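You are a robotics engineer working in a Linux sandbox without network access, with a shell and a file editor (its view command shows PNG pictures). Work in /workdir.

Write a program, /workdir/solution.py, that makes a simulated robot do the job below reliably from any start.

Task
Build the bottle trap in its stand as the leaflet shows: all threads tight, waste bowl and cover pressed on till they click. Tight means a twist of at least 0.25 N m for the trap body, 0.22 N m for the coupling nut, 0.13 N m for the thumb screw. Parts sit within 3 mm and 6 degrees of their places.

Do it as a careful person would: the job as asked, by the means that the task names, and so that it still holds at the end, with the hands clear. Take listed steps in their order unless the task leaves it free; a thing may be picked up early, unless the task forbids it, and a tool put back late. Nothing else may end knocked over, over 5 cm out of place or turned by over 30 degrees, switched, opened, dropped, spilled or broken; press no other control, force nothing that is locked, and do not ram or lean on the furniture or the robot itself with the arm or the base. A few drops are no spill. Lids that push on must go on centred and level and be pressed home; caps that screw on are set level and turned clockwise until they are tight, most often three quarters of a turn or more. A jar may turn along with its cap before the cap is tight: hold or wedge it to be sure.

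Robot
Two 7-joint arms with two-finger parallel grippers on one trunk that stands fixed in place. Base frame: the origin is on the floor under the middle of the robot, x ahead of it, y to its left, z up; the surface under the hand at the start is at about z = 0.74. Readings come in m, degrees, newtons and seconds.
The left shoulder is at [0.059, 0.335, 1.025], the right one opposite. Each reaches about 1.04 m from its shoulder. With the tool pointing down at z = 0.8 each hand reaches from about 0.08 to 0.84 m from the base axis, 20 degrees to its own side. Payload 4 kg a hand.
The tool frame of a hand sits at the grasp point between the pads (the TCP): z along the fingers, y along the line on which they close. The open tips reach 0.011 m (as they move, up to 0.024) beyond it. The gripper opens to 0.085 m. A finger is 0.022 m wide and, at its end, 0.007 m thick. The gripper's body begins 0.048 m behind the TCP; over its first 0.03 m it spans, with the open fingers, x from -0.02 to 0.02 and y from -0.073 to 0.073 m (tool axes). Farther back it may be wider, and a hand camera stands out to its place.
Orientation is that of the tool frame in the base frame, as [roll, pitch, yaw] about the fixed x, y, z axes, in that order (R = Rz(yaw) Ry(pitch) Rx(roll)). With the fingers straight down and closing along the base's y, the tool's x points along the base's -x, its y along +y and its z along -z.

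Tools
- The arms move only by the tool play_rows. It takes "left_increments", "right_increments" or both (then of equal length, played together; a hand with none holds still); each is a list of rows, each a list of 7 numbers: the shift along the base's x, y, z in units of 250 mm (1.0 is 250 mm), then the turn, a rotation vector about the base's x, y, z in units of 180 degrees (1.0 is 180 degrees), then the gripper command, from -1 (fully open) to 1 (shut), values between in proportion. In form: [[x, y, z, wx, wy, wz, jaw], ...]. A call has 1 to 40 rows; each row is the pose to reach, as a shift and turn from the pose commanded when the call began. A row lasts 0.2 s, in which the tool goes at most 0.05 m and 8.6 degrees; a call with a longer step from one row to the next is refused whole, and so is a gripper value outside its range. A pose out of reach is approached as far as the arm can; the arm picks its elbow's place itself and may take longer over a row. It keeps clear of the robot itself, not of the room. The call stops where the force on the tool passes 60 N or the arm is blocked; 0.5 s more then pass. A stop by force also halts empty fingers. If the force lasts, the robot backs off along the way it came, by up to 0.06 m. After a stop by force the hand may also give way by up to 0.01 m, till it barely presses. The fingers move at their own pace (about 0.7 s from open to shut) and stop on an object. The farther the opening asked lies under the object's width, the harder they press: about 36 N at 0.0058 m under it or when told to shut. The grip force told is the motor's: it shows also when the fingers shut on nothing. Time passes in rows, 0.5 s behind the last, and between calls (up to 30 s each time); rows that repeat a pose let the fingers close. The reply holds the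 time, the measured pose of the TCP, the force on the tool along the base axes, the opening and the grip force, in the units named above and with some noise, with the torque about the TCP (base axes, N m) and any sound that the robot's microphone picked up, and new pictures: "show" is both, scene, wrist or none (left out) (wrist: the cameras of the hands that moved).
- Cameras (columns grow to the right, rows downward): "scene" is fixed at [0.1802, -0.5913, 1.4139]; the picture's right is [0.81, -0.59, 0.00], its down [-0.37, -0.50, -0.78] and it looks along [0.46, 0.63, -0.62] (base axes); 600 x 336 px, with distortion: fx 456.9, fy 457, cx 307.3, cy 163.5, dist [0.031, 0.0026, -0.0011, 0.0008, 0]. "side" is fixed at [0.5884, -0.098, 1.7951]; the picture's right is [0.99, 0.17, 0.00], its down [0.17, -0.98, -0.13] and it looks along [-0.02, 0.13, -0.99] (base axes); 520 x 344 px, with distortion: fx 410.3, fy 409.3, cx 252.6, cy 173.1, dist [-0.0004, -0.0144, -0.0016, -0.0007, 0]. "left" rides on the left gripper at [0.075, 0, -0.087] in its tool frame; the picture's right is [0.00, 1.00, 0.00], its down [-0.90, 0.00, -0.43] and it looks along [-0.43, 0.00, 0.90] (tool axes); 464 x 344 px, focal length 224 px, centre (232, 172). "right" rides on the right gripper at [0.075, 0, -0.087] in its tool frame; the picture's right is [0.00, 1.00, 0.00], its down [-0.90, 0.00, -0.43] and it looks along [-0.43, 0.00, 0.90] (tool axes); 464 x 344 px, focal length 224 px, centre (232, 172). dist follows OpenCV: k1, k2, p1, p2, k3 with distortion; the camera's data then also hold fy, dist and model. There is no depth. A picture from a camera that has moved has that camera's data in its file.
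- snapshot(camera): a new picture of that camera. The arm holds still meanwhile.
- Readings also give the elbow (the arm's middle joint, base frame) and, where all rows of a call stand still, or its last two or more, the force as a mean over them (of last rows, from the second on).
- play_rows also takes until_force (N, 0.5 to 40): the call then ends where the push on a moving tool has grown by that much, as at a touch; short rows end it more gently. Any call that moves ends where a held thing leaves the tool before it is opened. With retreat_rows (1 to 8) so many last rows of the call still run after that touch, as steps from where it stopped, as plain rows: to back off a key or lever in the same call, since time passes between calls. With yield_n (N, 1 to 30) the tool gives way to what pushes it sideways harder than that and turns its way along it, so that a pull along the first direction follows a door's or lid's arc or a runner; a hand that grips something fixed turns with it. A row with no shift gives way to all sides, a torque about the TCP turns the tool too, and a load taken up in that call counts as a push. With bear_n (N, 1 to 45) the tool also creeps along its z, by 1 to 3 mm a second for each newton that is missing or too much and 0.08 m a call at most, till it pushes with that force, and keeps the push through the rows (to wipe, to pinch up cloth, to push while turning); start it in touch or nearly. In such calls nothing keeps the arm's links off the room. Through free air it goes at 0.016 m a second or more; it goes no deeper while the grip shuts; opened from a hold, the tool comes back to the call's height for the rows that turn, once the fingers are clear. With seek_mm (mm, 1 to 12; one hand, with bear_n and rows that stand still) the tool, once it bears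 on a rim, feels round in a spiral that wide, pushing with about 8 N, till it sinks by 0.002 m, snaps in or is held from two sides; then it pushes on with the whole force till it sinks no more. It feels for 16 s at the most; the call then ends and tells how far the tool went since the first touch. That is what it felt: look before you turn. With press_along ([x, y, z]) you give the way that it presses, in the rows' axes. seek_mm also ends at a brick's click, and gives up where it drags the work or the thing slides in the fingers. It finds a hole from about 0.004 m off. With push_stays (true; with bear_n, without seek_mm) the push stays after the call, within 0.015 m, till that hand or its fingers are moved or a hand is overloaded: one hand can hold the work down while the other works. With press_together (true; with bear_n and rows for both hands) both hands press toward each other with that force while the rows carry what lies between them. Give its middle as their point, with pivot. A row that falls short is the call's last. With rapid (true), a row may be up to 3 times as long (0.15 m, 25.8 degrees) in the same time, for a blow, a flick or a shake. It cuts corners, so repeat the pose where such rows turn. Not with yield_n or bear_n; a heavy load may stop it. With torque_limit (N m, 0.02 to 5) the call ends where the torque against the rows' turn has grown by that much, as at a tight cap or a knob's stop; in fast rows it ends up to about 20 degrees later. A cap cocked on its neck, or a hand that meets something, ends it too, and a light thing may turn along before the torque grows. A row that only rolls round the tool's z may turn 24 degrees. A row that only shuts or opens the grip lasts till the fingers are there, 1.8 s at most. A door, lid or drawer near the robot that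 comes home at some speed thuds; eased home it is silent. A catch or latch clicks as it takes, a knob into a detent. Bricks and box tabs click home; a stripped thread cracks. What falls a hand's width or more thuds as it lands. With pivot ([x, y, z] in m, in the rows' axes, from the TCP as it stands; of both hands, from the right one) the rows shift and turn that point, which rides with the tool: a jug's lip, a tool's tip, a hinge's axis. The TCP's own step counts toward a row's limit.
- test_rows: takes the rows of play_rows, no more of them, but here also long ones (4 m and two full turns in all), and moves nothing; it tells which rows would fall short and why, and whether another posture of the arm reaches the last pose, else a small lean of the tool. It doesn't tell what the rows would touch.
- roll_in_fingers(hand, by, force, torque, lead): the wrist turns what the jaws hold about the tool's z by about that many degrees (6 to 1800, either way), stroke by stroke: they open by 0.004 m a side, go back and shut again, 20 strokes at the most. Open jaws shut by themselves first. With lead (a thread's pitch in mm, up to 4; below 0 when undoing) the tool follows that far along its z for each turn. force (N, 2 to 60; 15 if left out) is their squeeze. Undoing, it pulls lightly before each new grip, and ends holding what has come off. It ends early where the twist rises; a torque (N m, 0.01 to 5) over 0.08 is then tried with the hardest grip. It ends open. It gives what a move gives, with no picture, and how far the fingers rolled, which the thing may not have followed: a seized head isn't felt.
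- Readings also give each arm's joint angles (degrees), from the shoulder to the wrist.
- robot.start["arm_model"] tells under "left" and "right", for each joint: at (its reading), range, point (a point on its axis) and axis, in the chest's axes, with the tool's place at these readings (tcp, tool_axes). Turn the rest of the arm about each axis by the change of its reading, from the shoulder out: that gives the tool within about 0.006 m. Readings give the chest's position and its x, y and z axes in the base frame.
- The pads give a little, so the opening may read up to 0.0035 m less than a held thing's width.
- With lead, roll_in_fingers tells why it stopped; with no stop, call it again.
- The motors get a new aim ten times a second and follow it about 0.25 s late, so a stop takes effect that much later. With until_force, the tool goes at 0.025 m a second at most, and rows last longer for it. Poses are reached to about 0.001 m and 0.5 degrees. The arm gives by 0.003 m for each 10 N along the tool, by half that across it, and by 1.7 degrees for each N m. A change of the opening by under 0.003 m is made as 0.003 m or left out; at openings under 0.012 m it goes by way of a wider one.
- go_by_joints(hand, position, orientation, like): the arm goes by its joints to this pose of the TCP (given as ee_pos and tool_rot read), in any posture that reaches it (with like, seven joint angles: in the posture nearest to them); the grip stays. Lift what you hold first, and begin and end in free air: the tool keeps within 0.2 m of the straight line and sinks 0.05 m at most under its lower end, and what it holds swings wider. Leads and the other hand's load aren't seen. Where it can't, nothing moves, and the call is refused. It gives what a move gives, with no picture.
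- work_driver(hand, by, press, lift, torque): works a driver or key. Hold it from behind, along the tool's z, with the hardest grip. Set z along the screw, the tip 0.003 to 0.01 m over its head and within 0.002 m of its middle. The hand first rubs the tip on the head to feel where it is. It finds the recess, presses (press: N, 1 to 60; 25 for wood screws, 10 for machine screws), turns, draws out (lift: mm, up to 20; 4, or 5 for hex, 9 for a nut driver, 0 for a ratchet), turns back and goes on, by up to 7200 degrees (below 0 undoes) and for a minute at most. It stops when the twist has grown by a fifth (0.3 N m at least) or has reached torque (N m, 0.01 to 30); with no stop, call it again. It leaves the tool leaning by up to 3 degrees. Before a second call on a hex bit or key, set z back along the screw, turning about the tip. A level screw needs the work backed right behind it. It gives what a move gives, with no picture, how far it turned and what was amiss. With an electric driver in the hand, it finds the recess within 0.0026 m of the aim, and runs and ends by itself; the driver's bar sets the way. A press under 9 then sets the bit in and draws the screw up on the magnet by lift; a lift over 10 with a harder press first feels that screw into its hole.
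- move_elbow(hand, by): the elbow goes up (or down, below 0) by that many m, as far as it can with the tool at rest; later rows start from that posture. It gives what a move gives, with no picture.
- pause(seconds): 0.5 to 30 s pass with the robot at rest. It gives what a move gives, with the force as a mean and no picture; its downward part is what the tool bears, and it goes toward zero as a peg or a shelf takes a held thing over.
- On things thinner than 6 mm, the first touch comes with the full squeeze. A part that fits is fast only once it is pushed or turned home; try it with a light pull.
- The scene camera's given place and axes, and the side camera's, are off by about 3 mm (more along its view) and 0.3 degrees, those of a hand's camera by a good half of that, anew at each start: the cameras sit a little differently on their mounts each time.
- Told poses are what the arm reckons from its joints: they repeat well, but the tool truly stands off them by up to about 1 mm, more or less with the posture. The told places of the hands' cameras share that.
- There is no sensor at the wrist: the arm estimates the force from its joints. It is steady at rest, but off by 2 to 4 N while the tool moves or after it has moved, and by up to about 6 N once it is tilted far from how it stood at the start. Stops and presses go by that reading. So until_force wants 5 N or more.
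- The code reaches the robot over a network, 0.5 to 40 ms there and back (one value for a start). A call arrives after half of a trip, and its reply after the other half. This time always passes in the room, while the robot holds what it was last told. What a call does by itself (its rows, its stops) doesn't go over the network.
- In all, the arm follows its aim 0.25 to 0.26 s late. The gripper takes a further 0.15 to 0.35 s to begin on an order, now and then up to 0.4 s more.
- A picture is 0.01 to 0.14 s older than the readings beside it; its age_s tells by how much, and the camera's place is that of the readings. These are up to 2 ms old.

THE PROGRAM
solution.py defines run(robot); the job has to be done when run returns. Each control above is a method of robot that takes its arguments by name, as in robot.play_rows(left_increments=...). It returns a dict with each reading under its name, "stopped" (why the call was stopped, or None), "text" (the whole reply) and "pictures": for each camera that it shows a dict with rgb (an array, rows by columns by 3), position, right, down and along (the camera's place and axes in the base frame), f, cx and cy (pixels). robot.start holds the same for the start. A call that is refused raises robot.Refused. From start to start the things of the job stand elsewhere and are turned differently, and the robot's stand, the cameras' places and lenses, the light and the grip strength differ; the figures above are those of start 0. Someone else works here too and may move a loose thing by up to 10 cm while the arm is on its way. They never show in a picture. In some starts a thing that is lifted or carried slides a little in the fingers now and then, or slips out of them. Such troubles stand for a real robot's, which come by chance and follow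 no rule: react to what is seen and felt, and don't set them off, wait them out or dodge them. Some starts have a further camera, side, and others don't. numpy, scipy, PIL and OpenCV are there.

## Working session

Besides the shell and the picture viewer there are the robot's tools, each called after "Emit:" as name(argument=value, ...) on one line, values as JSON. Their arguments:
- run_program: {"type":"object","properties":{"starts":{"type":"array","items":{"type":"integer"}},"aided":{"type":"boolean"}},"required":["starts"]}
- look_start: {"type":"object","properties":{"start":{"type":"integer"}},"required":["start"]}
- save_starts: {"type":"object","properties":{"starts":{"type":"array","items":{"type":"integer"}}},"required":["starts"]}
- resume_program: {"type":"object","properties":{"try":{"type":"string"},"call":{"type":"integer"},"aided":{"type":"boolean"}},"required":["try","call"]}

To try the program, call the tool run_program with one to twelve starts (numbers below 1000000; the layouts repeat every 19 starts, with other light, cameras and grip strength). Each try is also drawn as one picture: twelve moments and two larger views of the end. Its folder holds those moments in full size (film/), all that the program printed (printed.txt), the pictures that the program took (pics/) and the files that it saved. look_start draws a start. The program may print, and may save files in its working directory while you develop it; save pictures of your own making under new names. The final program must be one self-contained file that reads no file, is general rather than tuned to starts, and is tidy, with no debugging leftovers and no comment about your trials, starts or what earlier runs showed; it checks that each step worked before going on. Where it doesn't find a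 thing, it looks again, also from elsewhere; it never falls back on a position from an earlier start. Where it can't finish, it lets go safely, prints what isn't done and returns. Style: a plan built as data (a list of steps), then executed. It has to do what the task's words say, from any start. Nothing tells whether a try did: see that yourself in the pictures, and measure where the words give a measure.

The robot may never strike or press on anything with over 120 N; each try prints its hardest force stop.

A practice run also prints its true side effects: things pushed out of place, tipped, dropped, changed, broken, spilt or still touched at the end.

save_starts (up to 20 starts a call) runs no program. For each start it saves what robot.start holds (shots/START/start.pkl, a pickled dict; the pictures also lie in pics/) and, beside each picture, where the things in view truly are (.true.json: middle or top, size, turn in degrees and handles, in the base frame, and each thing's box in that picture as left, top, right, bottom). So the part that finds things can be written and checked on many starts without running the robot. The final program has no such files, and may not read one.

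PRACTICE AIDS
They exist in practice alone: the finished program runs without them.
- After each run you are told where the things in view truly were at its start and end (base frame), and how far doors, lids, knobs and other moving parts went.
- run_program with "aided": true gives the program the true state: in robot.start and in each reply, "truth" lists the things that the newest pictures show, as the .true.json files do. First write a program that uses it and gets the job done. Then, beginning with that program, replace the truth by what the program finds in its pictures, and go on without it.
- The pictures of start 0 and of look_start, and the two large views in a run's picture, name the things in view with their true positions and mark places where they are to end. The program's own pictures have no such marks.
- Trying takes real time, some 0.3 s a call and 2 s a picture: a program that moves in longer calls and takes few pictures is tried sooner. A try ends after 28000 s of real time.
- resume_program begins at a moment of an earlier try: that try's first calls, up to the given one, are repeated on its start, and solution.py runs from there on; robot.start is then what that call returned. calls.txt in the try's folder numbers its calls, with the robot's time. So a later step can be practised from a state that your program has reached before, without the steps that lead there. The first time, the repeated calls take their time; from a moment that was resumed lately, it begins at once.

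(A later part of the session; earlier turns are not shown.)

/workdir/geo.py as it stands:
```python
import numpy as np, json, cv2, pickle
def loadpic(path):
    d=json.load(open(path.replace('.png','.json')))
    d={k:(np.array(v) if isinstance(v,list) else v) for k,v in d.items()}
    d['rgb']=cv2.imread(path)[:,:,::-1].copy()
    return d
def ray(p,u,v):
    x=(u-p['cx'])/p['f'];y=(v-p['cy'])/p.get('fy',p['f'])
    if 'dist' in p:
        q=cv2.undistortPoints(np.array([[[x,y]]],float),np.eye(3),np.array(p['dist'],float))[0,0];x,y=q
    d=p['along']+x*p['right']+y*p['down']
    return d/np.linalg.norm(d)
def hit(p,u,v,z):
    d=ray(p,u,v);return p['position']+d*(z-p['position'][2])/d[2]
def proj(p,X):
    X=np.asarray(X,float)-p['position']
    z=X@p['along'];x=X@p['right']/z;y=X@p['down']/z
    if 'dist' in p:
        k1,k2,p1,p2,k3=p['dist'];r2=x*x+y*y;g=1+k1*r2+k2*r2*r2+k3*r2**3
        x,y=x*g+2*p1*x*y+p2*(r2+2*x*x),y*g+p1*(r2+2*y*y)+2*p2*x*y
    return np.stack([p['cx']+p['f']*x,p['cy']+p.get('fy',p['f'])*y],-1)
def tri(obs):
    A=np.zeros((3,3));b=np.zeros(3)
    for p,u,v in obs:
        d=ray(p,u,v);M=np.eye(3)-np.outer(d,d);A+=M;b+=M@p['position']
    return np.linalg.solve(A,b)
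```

View /workdir/v/a.png

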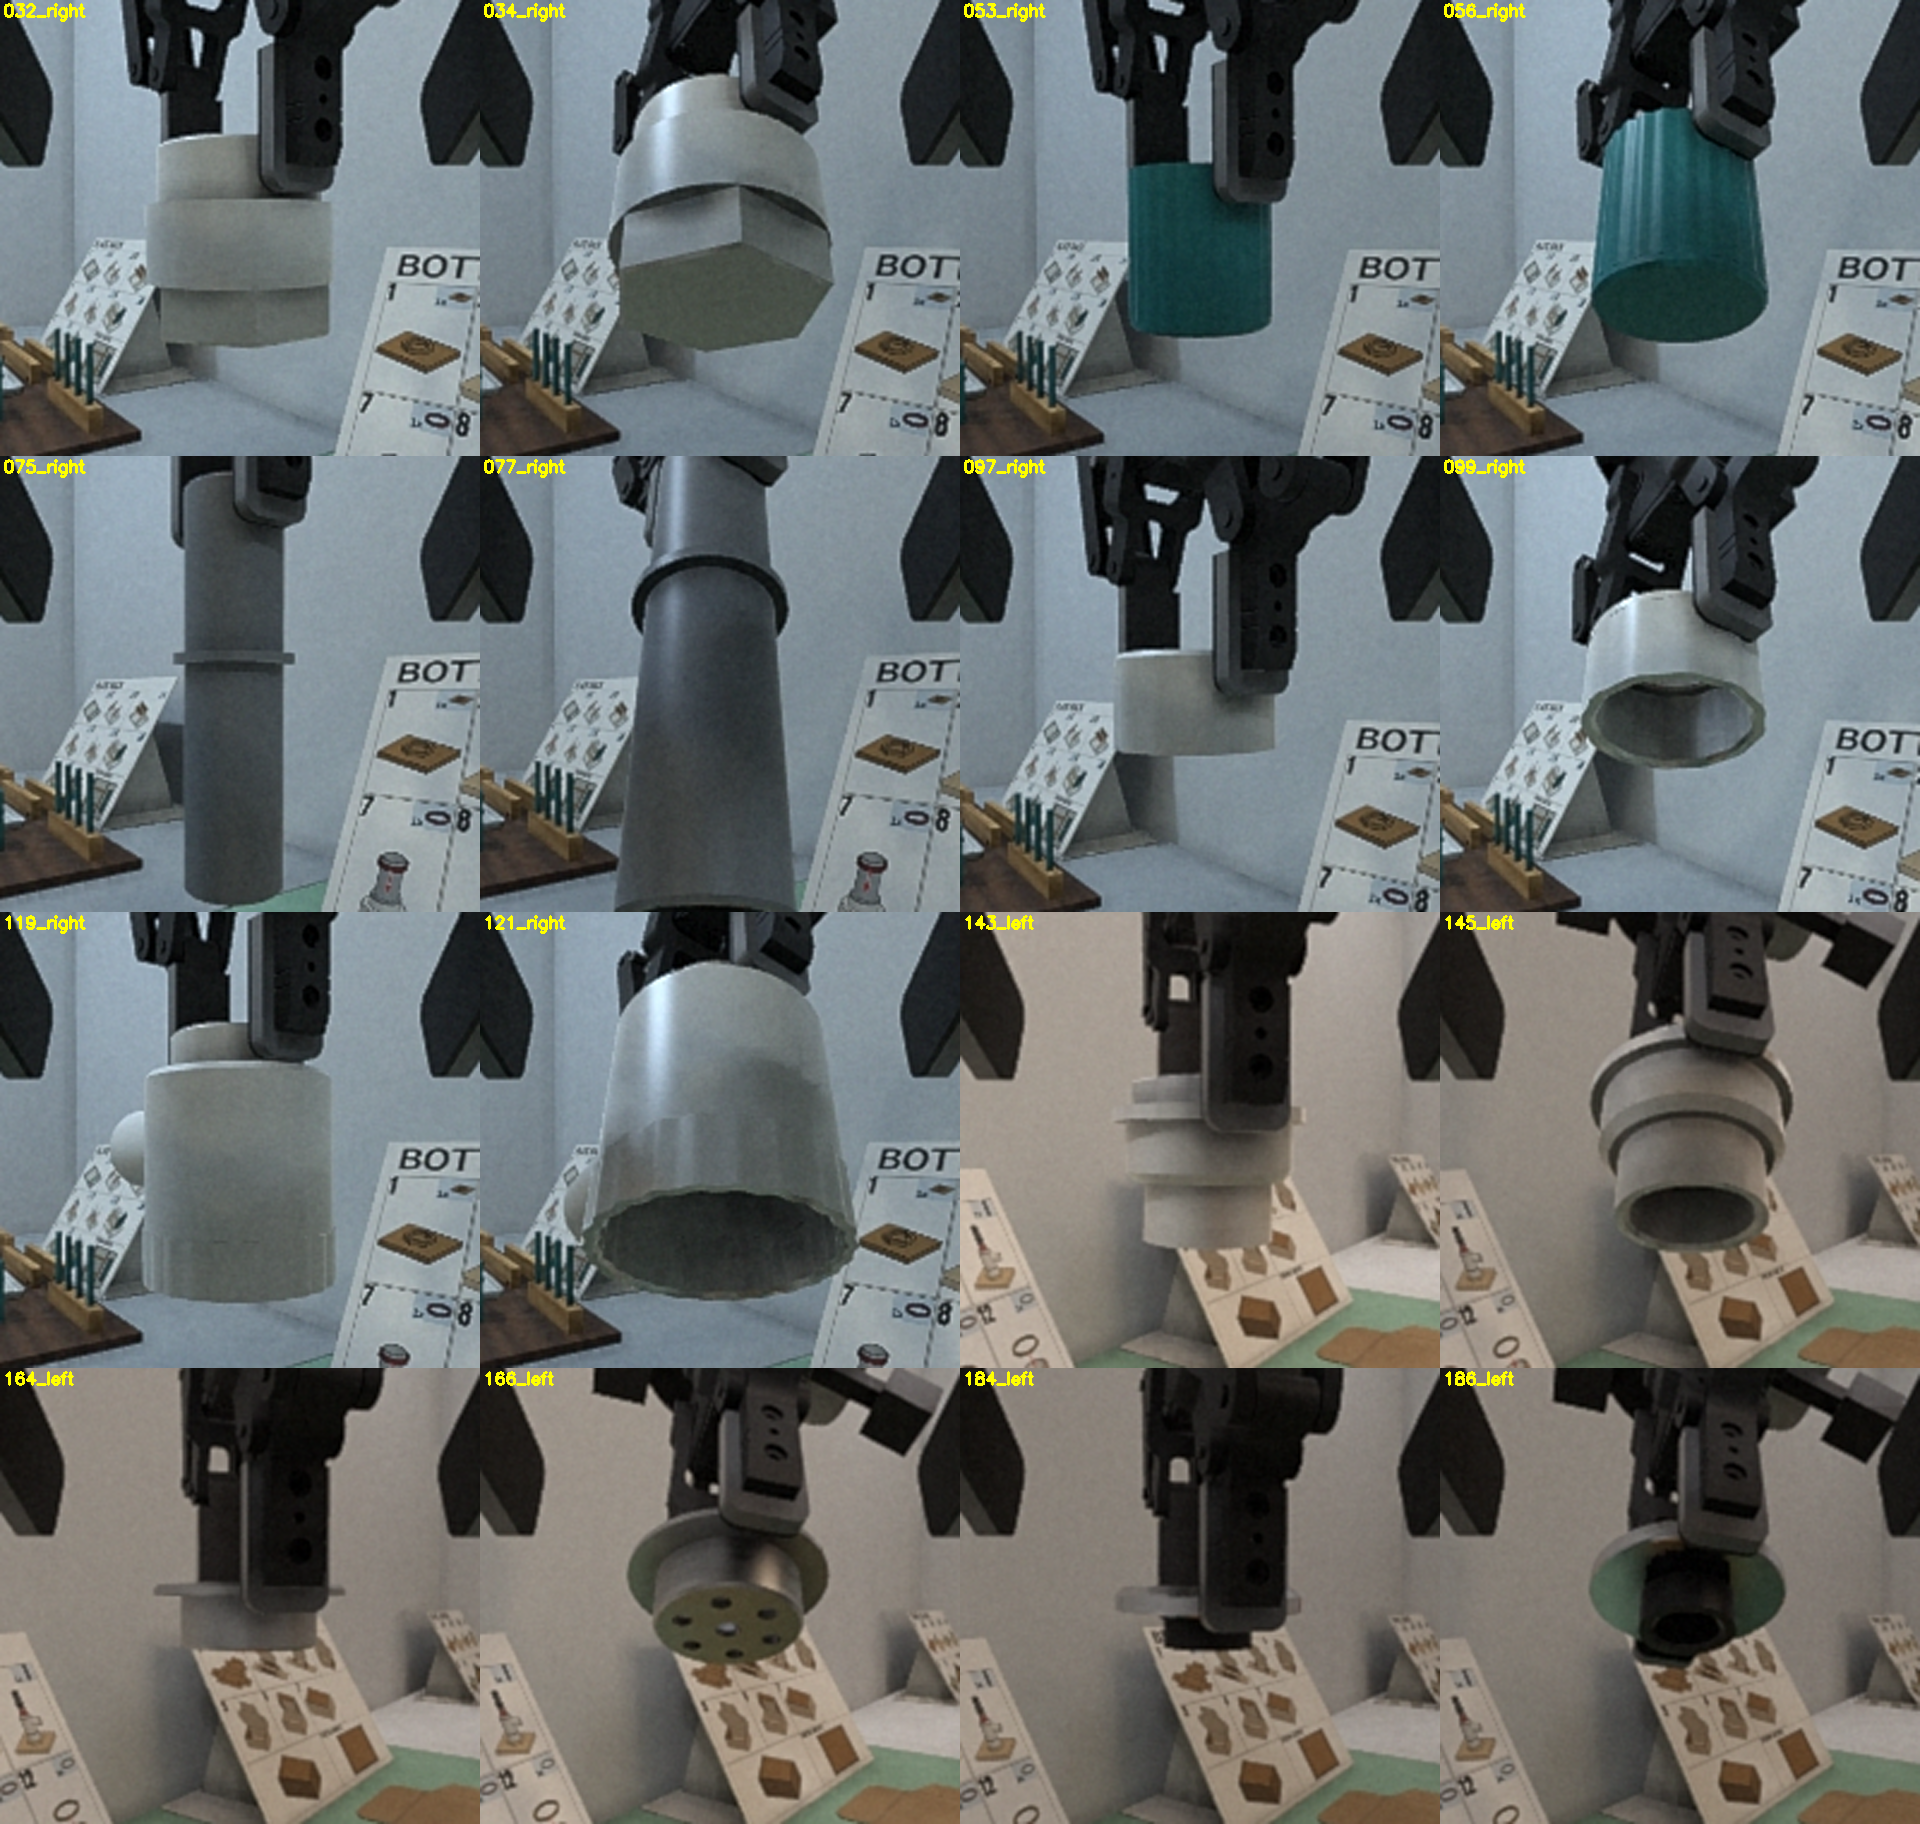

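View /workdir/v/b.png

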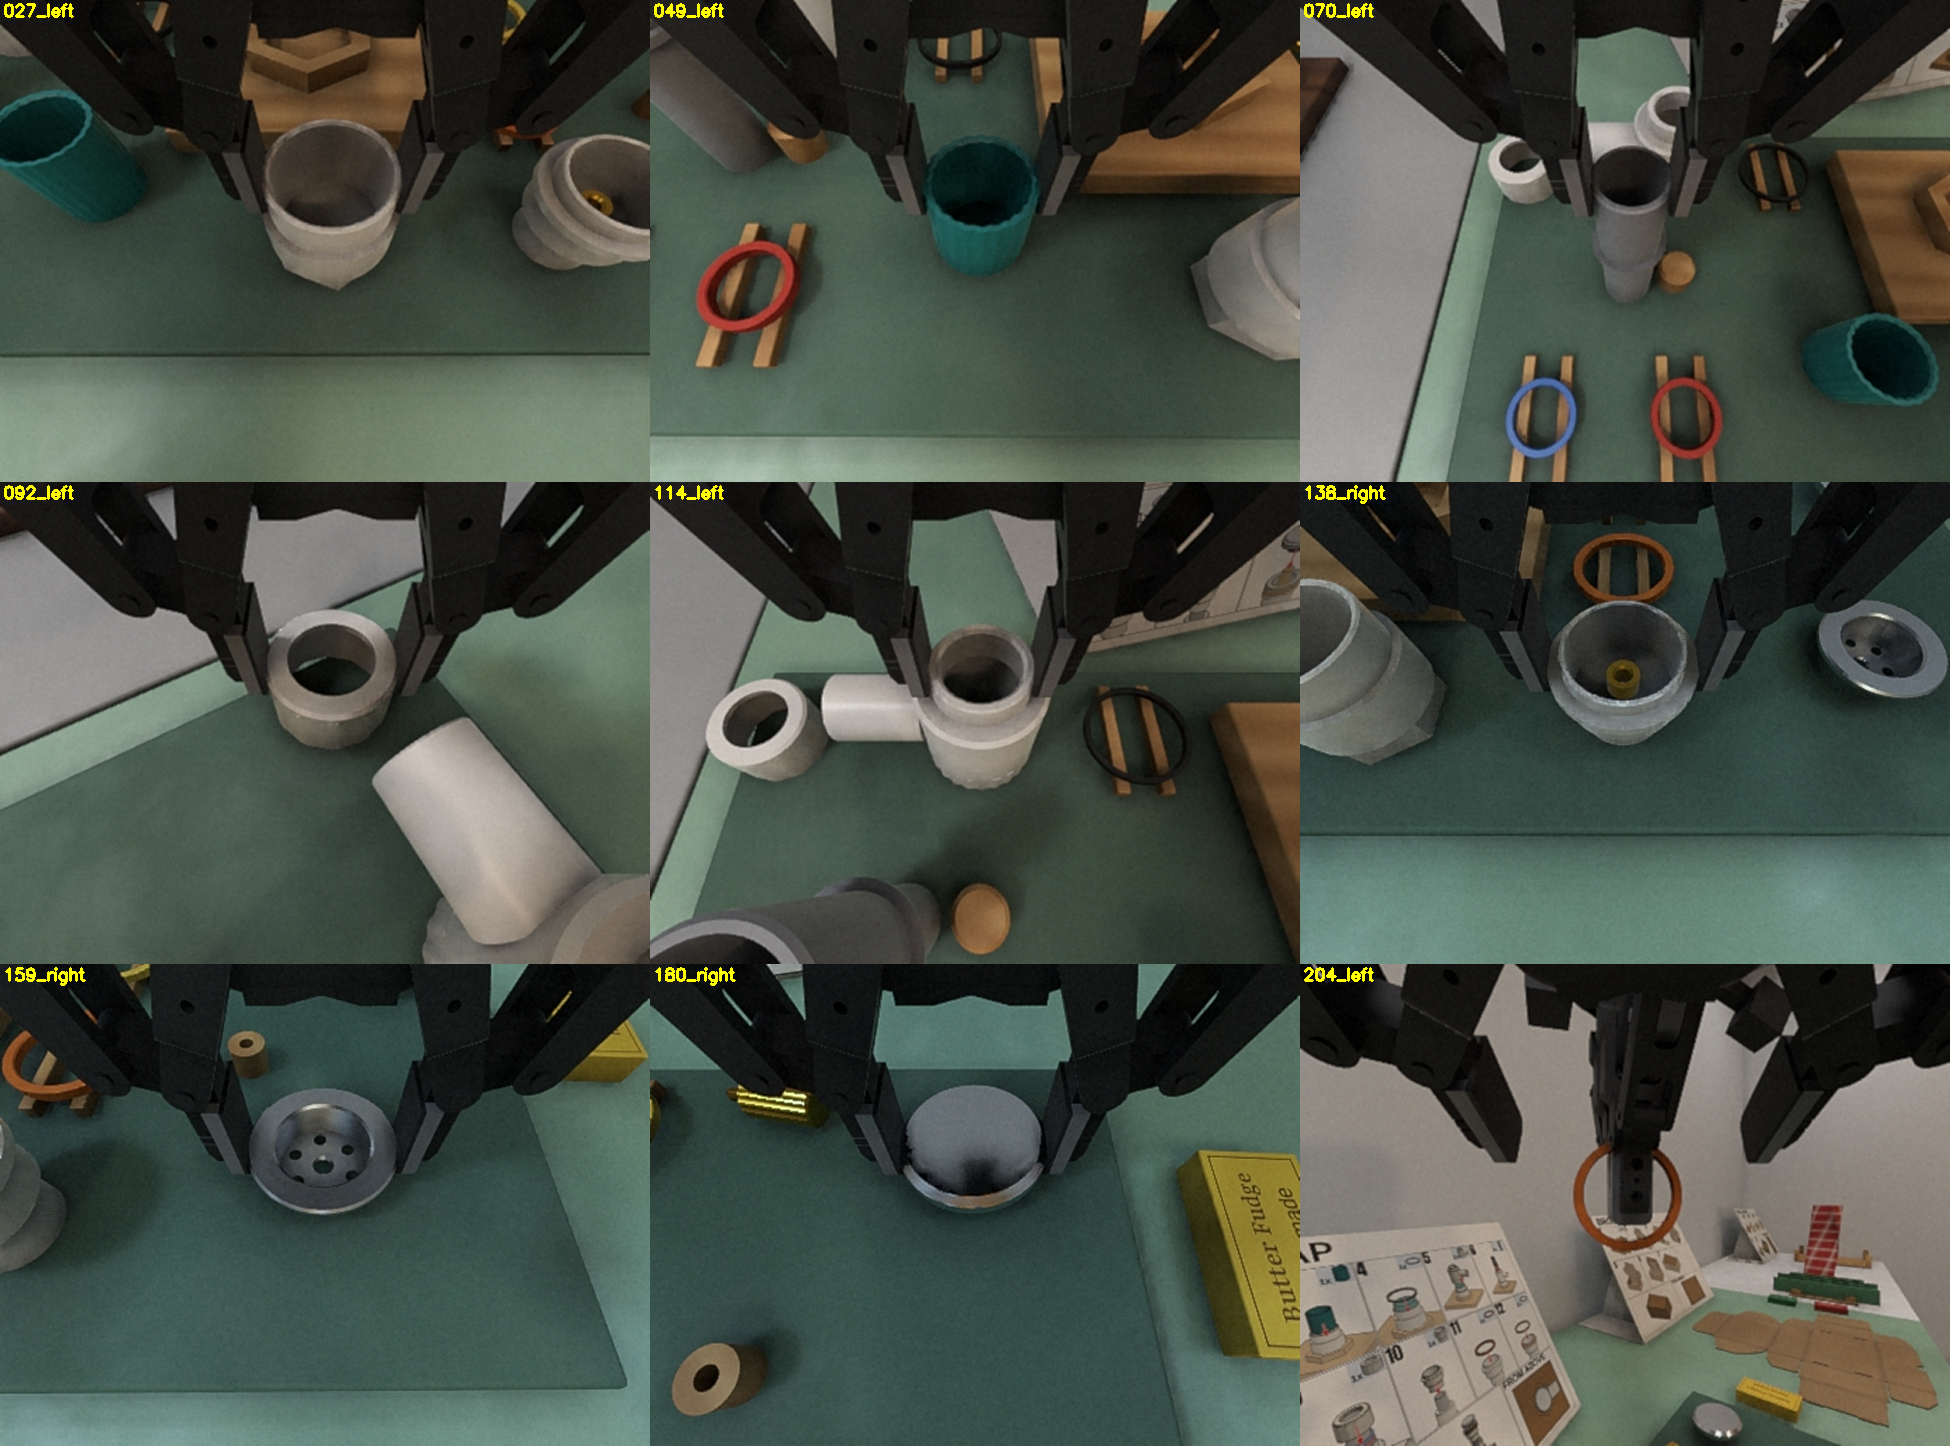

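```bash
mkdir -p /workdir/src; cd /workdir; cat > src/a_geom.py <<'E'
import itertools

import cv2
import numpy as np
from scipy.spatial.transform import Rotation

MM = 0.001
EX, EY, EZ = np.eye(3)


# ---------------------------------------------------------------- frames

def turn(axis, degrees):
    return Rotation.from_rotvec(np.asarray(axis, float) * degrees, degrees=True).as_matrix()


def frame(rot=np.eye(3), pos=(0, 0, 0)):
    pose = np.eye(4)
    pose[:3, :3], pose[:3, 3] = rot, pos
    return pose


def shift(x=0.0, y=0.0, z=0.0):
    return frame(pos=(x, y, z))


def inverse(pose):
    return frame(pose[:3, :3].T, -pose[:3, :3].T @ pose[:3, 3])


def apply(pose, points):
    return np.asarray(points) @ pose[:3, :3].T + pose[:3, 3]


def rotation_vector(rot):
    return Rotation.from_matrix(rot).as_rotvec(degrees=True)


def unit(vector):
    return vector / np.maximum(np.linalg.norm(vector, axis=-1, keepdims=True), 1e-12)


def angle_between(a, b):
    return float(np.degrees(np.arccos(np.clip(unit(a) @ unit(b), -1, 1))))


def heading(vector):
    return float(np.degrees(np.arctan2(vector[1], vector[0])))


def wrap(degrees, period=360.0):
    return (degrees + period / 2) % period - period / 2


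# ---------------------------------------------------------------- shapes

class Solid:
    """A turned solid, or a regular prism, from its counter-clockwise (radius, height) outline in mm."""

    CELL = 0.25 * MM

    def __init__(self, outline, sides=0, pose=np.eye(4)):
        self.outline = np.array(outline, float) * MM
        self.sides, self.pose, self.to_local = sides, pose, inverse(pose)
        cells = np.round(self.outline / self.CELL).astype(np.int32) + 8
        cells[cells[:, 0] == 8, 0] = 0
        section = np.zeros(cells.max(0)[::-1] + 8, np.uint8)
        cv2.fillPoly(section, [cells], 1)
        self.section = cv2.erode(section, np.ones((4, 4), np.uint8)).astype(bool)

    def contains(self, points):
        x, y, z = np.moveaxis(apply(self.to_local, points), -1, 0)
        radius = np.hypot(x, y)
        if self.sides:
            step = 2 * np.pi / self.sides
            radius = radius * np.cos((np.arctan2(y, x) + step / 2) % step - step / 2)
        rows, cols = self.section.shape
        return self.section[np.clip((z / self.CELL + 8.5).astype(int), 0, rows - 1),
                            np.minimum((radius / self.CELL + 8.5).astype(int), cols - 1)]

    def ring(self, radius, height, angles):
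        if self.sides:
            step = 2 * np.pi / self.sides
            facing = np.round(angles / step) * step
            radius = radius / np.cos(angles - facing)
        else:
            facing = angles
        flat = np.zeros_like(angles)
        return (np.stack([radius * np.cos(angles), radius * np.sin(angles), flat + height], -1),
                np.stack([-np.sin(facing), np.cos(facing), flat], -1))

    def edges(self, eye, spacing):
        """Points and tangents of the creases and of the outline as seen from the eye."""
        ex, ey, ez = apply(self.to_local, eye)
        found = []
        for (r0, z0), (r1, z1) in zip(self.outline, np.roll(self.outline, -1, 0)):
            if r0 > 0:
                count = max(8, int(2 * np.pi * r0 / spacing))
                found.append(self.ring(r0, z0, (np.arange(count) + 0.5) * 2 * np.pi / count))
            if z1 - z0 < 2.4 * MM or min(r0, r1) <= 0:
                continue
            if self.sides:
                angles = (np.arange(self.sides) + 0.5) * 2 * np.pi / self.sides
            else:
                cosine = (r0 + (r1 - r0) / (z1 - z0) * (ez - z0)) / max(np.hypot(ex, ey), 1e-9)
                if abs(cosine) >= 1:
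                    continue
                angles = np.arctan2(ey, ex) + np.arccos(cosine) * np.array([-1, 1])
            count = max(1, int((z1 - z0) / spacing))
            share = (np.arange(count)[:, None] + 0.5) / count
            for low, high in zip(self.ring(r0, z0, angles)[0], self.ring(r1, z1, angles)[0]):
                found.append((low + share * (high - low), np.tile(unit(high - low), (count, 1))))
        points, tangents = (np.concatenate(column) for column in zip(*found))
        return apply(self.pose, points), tangents @ self.pose[:3, :3].T

    def surface(self, spacing):
        points = []
        for start, end in zip(self.outline, np.roll(self.outline, -1, 0)):
            count = max(1, int(round(np.linalg.norm(end - start) / spacing)))
            for radius, height in start + (end - start) * np.arange(count)[:, None] / count:
                around = max(1, int(np.ceil(2 * np.pi * radius / spacing)))
                points.append(self.ring(radius, height, np.arange(around) * 2 * np.pi / around)[0])
        return apply(self.pose, np.concatenate(points))


class Box:
    """A box between two corners given in mm."""

    def __init__(self, low, high):
        self.low, self.high = np.array(low, float) * MM, np.array(high, float) * MM

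    def contains(self, points):
        return np.all((points > self.low + 0.3 * MM) & (points < self.high - 0.3 * MM), -1)

    def edges(self, eye, spacing):
        points, tangents = [], []
        for axis in range(3):
            count = max(1, int((self.high - self.low)[axis] / spacing))
            for corner in itertools.product(*[(self.low[i], self.high[i]) if i != axis else (0,) for i in range(3)]):
                along = self.low[axis] + (self.high - self.low)[axis] * (np.arange(count) + 0.5) / count
                points.append(np.array(corner) + along[:, None] * np.eye(3)[axis])
                tangents.append(np.tile(np.eye(3)[axis], (count, 1)))
        return np.concatenate(points), np.concatenate(tangents)

    def surface(self, spacing):
        ticks = [np.linspace(a, b, int(np.ceil((b - a) / spacing)) + 1) for a, b in zip(self.low, self.high)]
        points = np.stack(np.meshgrid(*ticks), -1).reshape(-1, 3)
        return points[~self.contains(points)]


class Shape:
    """A union of solids."""

    def __init__(self, *solids):
        self.solids = solids
        self.cloud = np.concatenate([solid.surface(4 * MM) for solid in solids])
        self.middle = (self.cloud.min(0) + self.cloud.max(0)) / 2
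        self.reach = np.linalg.norm(self.cloud - self.middle, axis=1).max()

    def contains(self, points):
        return np.any([solid.contains(points) for solid in self.solids], 0)

    def hides(self, points, eye, step=1.0 * MM):
        """Which points lie behind this shape as seen from the eye, all in the shape's frame."""
        hidden = np.zeros(len(points), bool)
        rays = unit(eye - points)
        nearest = np.sum((self.middle - points) * rays, 1)
        chord = self.reach ** 2 - np.sum((self.middle - points) ** 2, 1) + nearest ** 2
        close = (chord > 0) & (nearest + np.sqrt(np.abs(chord)) > 0)
        if close.any():
            first = np.maximum(nearest - np.sqrt(np.abs(chord)), 0.6 * MM)[close]
            length = (nearest + np.sqrt(np.abs(chord)))[close] - first
            travel = first[:, None] + np.arange(0, max(length.max(), step), step)
            samples = points[close, None] + travel[..., None] * rays[close, None]
            hidden[close] = self.contains(samples.astype(np.float32)).any(1)
        return hidden

    def visible_edges(self, eye, spacing):
        points, tangents = (np.concatenate(column) for column in zip(*[s.edges(eye, spacing) for s in self.solids]))
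        seen = ~self.hides(points, eye)
        return points[seen], tangents[seen]
E
cat > dimfit.py <<'E'
import sys;sys.path.insert(0,'src')
from a_geom import *
from geo import loadpic
from scipy.ndimage import map_coordinates
def cam(p):
    return frame(np.stack([p['right'],p['down'],p['along']],1),p['position'])
def project(p,P):
    Q=apply(inverse(p['T']),P);return Q[...,:2]/Q[...,2:]*p['f']+[p['cx']-0.5,p['cy']-0.5]
def prep(path):
    p=loadpic(path);p['T']=cam(p);u,_,vt=np.linalg.svd(p['T'][:3,:3]);p['T'][:3,:3]=u@vt
    im=cv2.GaussianBlur(p['rgb'].astype(np.float32),(0,0),0.6)
    p['im']=im;return p
def search(p,uv,n,R):
    s=np.arange(-R-1,R+1.01,0.25);t=np.stack([-n[:,1],n[:,0]],1)
    prof=0
    for k in (-1,0,1):
        xy=(uv[:,None]+s[None,:,None]*n[:,None]+k*t[:,None]).astype(np.float32)
        prof=prof+cv2.remap(p['im'],xy[...,0],xy[...,1],cv2.INTER_CUBIC)/3
    g=np.linalg.norm(prof[:,4:]-prof[:,:-4],axis=2);s=s[2:-2]
    pk=(g[:,1:-1]>=g[:,2:])&(g[:,1:-1]>g[:,:-2])
    sc=np.where(pk,np.minimum(g[:,1:-1],40)*np.exp(-0.5*(s[1:-1]/(R*0.7))**2),0)
    i=sc.argmax(1)+1;r=np.arange(len(i));a,b,c=g[r,i-1],g[r,i],g[r,i+1]
    off=s[i]+0.25*0.5*(a-c)/np.minimum(a-2*b+c,-1e-6)
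    return np.clip(off,-R-1,R+1),np.where(sc.max(1)>0,b,0)
def wiggle(T,d): return frame(Rotation.from_rotvec(d[3:]).as_matrix()@T[:3,:3],T[:3,3]+d[:3])
def draw(p,T,shape,half=None,size=480,spacing=1.2*MM,pts=None):
    if pts is None: pts=apply(T,shape.visible_edges(apply(inverse(T),p['T'][:3,3]),spacing)[0])
    uv=project(p,pts);c=(uv.min(0)+uv.max(0))/2;half=half or (uv.max(0)-uv.min(0)).max()/2+6
    S=size/2/half;M=np.array([[-S,0,S*c[0]+size/2],[0,-S,S*c[1]+size/2]])
    im=cv2.warpAffine(p['rgb'][:,:,::-1].copy(),M,(size,size),flags=cv2.INTER_CUBIC)
    for q in uv@M[:,:2].T+M[:,2]: cv2.circle(im,(int(round(q[0])),int(round(q[1]))),1,(255,0,255),-1)
    return im
def fit(build,dims,views,fixed=(),iters=10,R0=6,dsig=1.0,mask=None):
    """views: list of [pic, T, sigma6]; each view has its own pose"""
    keys=[k for k in dims if k not in fixed];d0=dict(dims);dims=dict(dims);T0=[v[1].copy() for v in views]
    for it in range(iters):
        R=max(1.5,R0*0.7**it);sh=build(**dims);n=len(keys)+6*len(views);H=np.zeros((n,n));b=np.zeros(n)
        alt=[build(**{**dims,k:dims[k]+1e-3}) for k in keys] if it>=3 else []
        for j,v in enumerate(views):
            p,T,sg=v;eye=apply(inverse(T),p['T'][:3,3])
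            E=lambda s:[np.concatenate(c) for c in zip(*[q.edges(eye,1.2*MM) for q in s.solids])]
            P,Tn=E(sh);vis=~sh.hides(P,eye);W=apply(T,P);uv=project(p,W);t=unit(project(p,apply(T,P+Tn*1e-4))-uv);nn=np.stack([-t[:,1],t[:,0]],1)
            off,g=search(p,uv,nn,R);w=vis*np.clip((g-4)/15,0,1)/(1+(off/(0.35*R))**2)**2
            J=np.zeros((len(P),n))
            for i,a in enumerate(alt):
                P2=E(a)[0]
                if len(P2)==len(P): J[:,i]=((project(p,apply(T,P2))-uv)*nn).sum(1)/1e-3
            for i in range(6):
                J[:,len(keys)+6*j+i]=((project(p,apply(wiggle(T,np.eye(6)[i]*1e-5),P))-uv)*nn).sum(1)/1e-5
            H+=(J*w[:,None]).T@J/4;b+=J.T@(w*off)/4
            sl=slice(len(keys)+6*j,len(keys)+6*j+6);pr=1/np.array(sg)**2
            H[sl,sl]+=np.diag(pr);b[sl]-=pr*np.r_[T[:3,3]-T0[j][:3,3],Rotation.from_matrix(T[:3,:3]@T0[j][:3,:3].T).as_rotvec()]
        for i,k in enumerate(keys): H[i,i]+=1/dsig**2;b[i]-=(dims[k]-d0[k])/dsig**2
        x=np.linalg.solve(H,b)
        for i,k in enumerate(keys): dims[k]+=x[i]
        for j,v in enumerate(views): v[1]=wiggle(v[1],x[len(keys)+6*j:][:6])
    sd=np.sqrt(np.diag(np.linalg.inv(H)))
    print({k:(round(float(dims[k]),1),round(float(sd[i]),2)) for i,k in enumerate(keys)})
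    return dims,build(**dims)
def coarse(p,T,sh,R=10):
    P,Tn=sh.visible_edges(apply(inverse(T),p['T'][:3,3]),1.5*MM);uv=project(p,apply(T,P));t=unit(project(p,apply(T,P+Tn*1e-4))-uv)
    gx=cv2.Sobel(p['im'],-1,1,0)/8;gy=cv2.Sobel(p['im'],-1,0,1)/8;best=(-1,)
    for dx in range(-R,R+1):
        for dy in range(-R,R+1):
            q=np.round(uv+[dx,dy]).astype(int);q[:,0]=q[:,0].clip(0,463);q[:,1]=q[:,1].clip(0,343)
            s=np.minimum(np.linalg.norm(gx[q[:,1],q[:,0]]*-t[:,1:]+gy[q[:,1],q[:,0]]*t[:,:1],axis=1),12).mean()
            best=max(best,(s,dx,dy))
    z=apply(inverse(p['T']),apply(T,sh.middle))[2]
    return shift(*(p['T'][:3,:3]@np.array([best[1],best[2],0])*z/p['f']))@T
E
cat > df1.py <<'E'
from dimfit import *
import re
d2='runs/002_start0/pics/';d3='runs/003_start1/pics/'
DOWN=np.diag([-1.,1,-1])
def tube(ri,ro,h,z=0): return [(ri,z),(ro,z),(ro,z+h),(ri,z+h)]
OUT=lambda z:frame(turn(EY,90),(0,0,z*MM))
M={
'cup':(lambda a,zh,R,zs,rn,H,ri,zf:Shape(Solid([(0,zh),(R,zh),(R,zs),(rn,zs),(rn,H),(ri,H),(ri,zf),(0,zf)]),Solid([(0,0),(a,0),(a,zh),(0,zh)],6)),dict(a=25.5,zh=16,R=29.3,zs=42,rn=26,H=58,ri=23.3,zf=19),['H']),
'sieve':(lambda R,H,ri:Shape(Solid([(0,0),(R,0),(R,H),(ri,H),(ri,2),(0,2)])),dict(R=22.3,H=49,ri=20),['H']),
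'pipe':(lambda ri,R,z1,z2,rc,H:Shape(Solid([(ri,0),(R,0),(R,z1),(rc,z1),(rc,z2),(R,z2),(R,H),(ri,H)])),dict(ri=13,R=16,z1=71,z2=74,rc=19.5,H=127),['H']),
'nut':(lambda ri,R,H,rh,zi:Shape(Solid([(ri,0),(R,0),(R,H),(rh,H),(rh,zi),(ri,zi)])),dict(ri=21.7,R=25.3,H=29,rh=17,zi=26),['H']),
'body':(lambda ri,R,z1,r1,z2,rn,H,rh,zo,ro,lo,zi:Shape(Solid([(ri,0),(R,0),(R,z1),(r1,z2),(rn,z2),(rn,H),(rh,H),(rh,zi),(ri,zi)]),Solid(tube(13,ro,lo-27,27),0,OUT(zo))),dict(ri=26.7,R=29.7,z1=62,r1=28,z2=64,rn=21,H=76,rh=17,zo=44,ro=16,lo=70,zi=60),['H']),
'bowl':(lambda ri,r0,z0,r1,z1,R,z2,rn,H,rh,zf,rb,zb:Shape(Solid([(ri,0),(r0,0),(r0,z0),(r1,z0),(r1,z1),(R,z1),(R,z2),(rn,z2),(rn,H),(rh,H),(rh,zf),(rb,zf),(rb,zb),(3.3,zb),(3.3,16),(ri,16)])),dict(ri=16.5,r0=20.5,z0=19,r1=26,z1=37,R=30,z2=40,rn=24.5,H=48,rh=22.5,zf=22,rb=6,zb=29),['H']),
'strainer':(lambda rh,r0,z0,R,H,ri,zf:Shape(Solid([(rh,0),(r0,0),(r0,z0),(R,z0),(R,H),(ri,H),(ri,zf),(rh,zf)])),dict(rh=3.5,r0=21.5,z0=16.5,R=29.7,H=18.7,ri=19,zf=2),['R']),
'cover':(lambda ri,r0,z0,R,z1,r1,H:Shape(Solid([(ri,0),(r0,0),(r0,z0),(R,z0),(R,z1),(r1,H),(0,H),(0,z0),(ri,z0)])),dict(ri=9.5,r0=13.5,z0=11,R=29,z1=16,r1=26,H=19),['R']),
}
lines=open('runs/003_start1/printed.txt').read().split('\n')
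def pose(l):
    p=np.array(re.search(r'p \[(.*?)\]',l).group(1).split(),float);r=eval(re.search(r'rpy (\[.*?\])',l).group(1))
    return frame(Rotation.from_euler('xyz',r,degrees=True).as_matrix(),p)
B=np.array([0.546,0.001,0.756]);B0=np.array([0.596,0.051,0.756])
D={'cup':((-87,-12,-23),'027_left 032_right 034_right',(-85,130,-90),'045_left 047_left'),'sieve':((-55,116,0),'049_left 053_right 056_right',(5,130,0),'058_left'),'pipe':((1,254,0),'070_left 075_right 077_right',(-83,35,0),'062_left'),'nut':((95,338,0),'092_left 097_right 099_right',(-20,270,0),'051_left'),'body':((95,220,90),'114_left 119_right 121_right',(95,220,90),'055_left'),'bowl':((-85,-130,0),'138_right 143_left 145_left',(-85,-130,0),'037_right 040_right'),'strainer':((-59,-257,0),'159_right 164_left 166_left',(-43,-270,0),'029_right'),'cover':((86,-295,0),'180_right 184_left 186_left',(42,-267,0),'031_right')}
rows=[]
for n in sys.argv[1:]:
    build,dims,fixed=M[n];a,pa,b,pb=D[n]
    i=[k for k,l in enumerate(lines) if l.startswith(n+' ')][0]
    T=frame(turn(EZ,a[2]),B+[a[0]*MM,a[1]*MM,0]);G=inverse(pose(lines[i]))@T
    pa=pa.split();sg=[3*MM]*3
    views=[[prep(d3+pa[0]+'.png'),T,sg+[.005,.005,.1]],[prep(d3+pa[1]+'.png'),pose(lines[i+1])@G,sg+[.02,.02,.1]],[prep(d3+pa[2]+'.png'),pose(lines[i+3])@G,sg+[.02,.02,.1]]]
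    views+=[[prep(d2+q+'.png'),frame(turn(EZ,b[2]),B0+[b[0]*MM,b[1]*MM,0]),sg+[.005,.005,.1]] for q in pb.split()]
    for v in views: v[1]=coarse(v[0],v[1],build(**dims),8)
    print(n,end=' ');dims,sh=fit(build,dims,views,fixed,R0=3)
    rows.append(np.hstack([draw(v[0],v[1],sh) for v in views[:4]]))
cv2.imwrite('v/a.png',np.vstack(rows))
E
python3 df1.py cup body bowl nut; cp v/a.png v/b.png;  python3 df1.py sieve pipe strainer cover
```

```text
cup {'a': (25.2, 0.16), 'zh': (15.4, 0.19), 'R': (29.6, 0.13), 'zs': (41.4, 0.33), 'rn': (26.1, 0.12), 'ri': (23.3, 1.0), 'zf': (19.2, 0.65)}
body {'ri': (27.0, 0.31), 'R': (29.5, 0.15), 'z1': (62.5, 0.24), 'r1': (27.2, 0.19), 'z2': (64.5, 0.24), 'rn': (20.9, 0.15), 'rh': (16.6, 0.18), 'zo': (43.1, 0.56), 'ro': (15.9, 0.2), 'lo': (69.4, 0.41), 'zi': (60.4, 0.45)}
bowl {'ri': (16.0, 0.26), 'r0': (20.0, 0.2), 'z0': (19.2, 0.28), 'r1': (25.7, 0.2), 'z1': (36.7, 0.22), 'R': (29.9, 0.19), 'z2': (40.5, 0.18), 'rn': (24.2, 0.17), 'rh': (21.9, 0.16), 'zf': (22.2, 0.7), 'rb': (6.1, 0.34), 'zb': (29.3, 0.63)}
nut {'ri': (22.6, 0.24), 'R': (25.3, 0.21), 'rh': (17.2, 0.22), 'zi': (26.2, 0.33)}
sieve {'R': (22.5, 0.19), 'ri': (19.4, 0.2)}
pipe {'ri': (13.0, 0.24), 'R': (15.8, 0.09), 'z1': (71.6, 0.28), 'z2': (74.6, 0.33), 'rc': (19.3, 0.16)}
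strainer {'rh': (3.7, 0.28), 'r0': (21.3, 0.2), 'z0': (16.1, 0.3), 'H': (18.1, 0.35), 'ri': (19.1, 0.15), 'zf': (2.2, 0.52)}
cover {'ri': (9.3, 0.36), 'r0': (13.8, 0.22), 'z0': (11.2, 0.29), 'z1': (15.7, 0.31), 'r1': (25.9, 0.14), 'H': (18.8, 0.31)}
```

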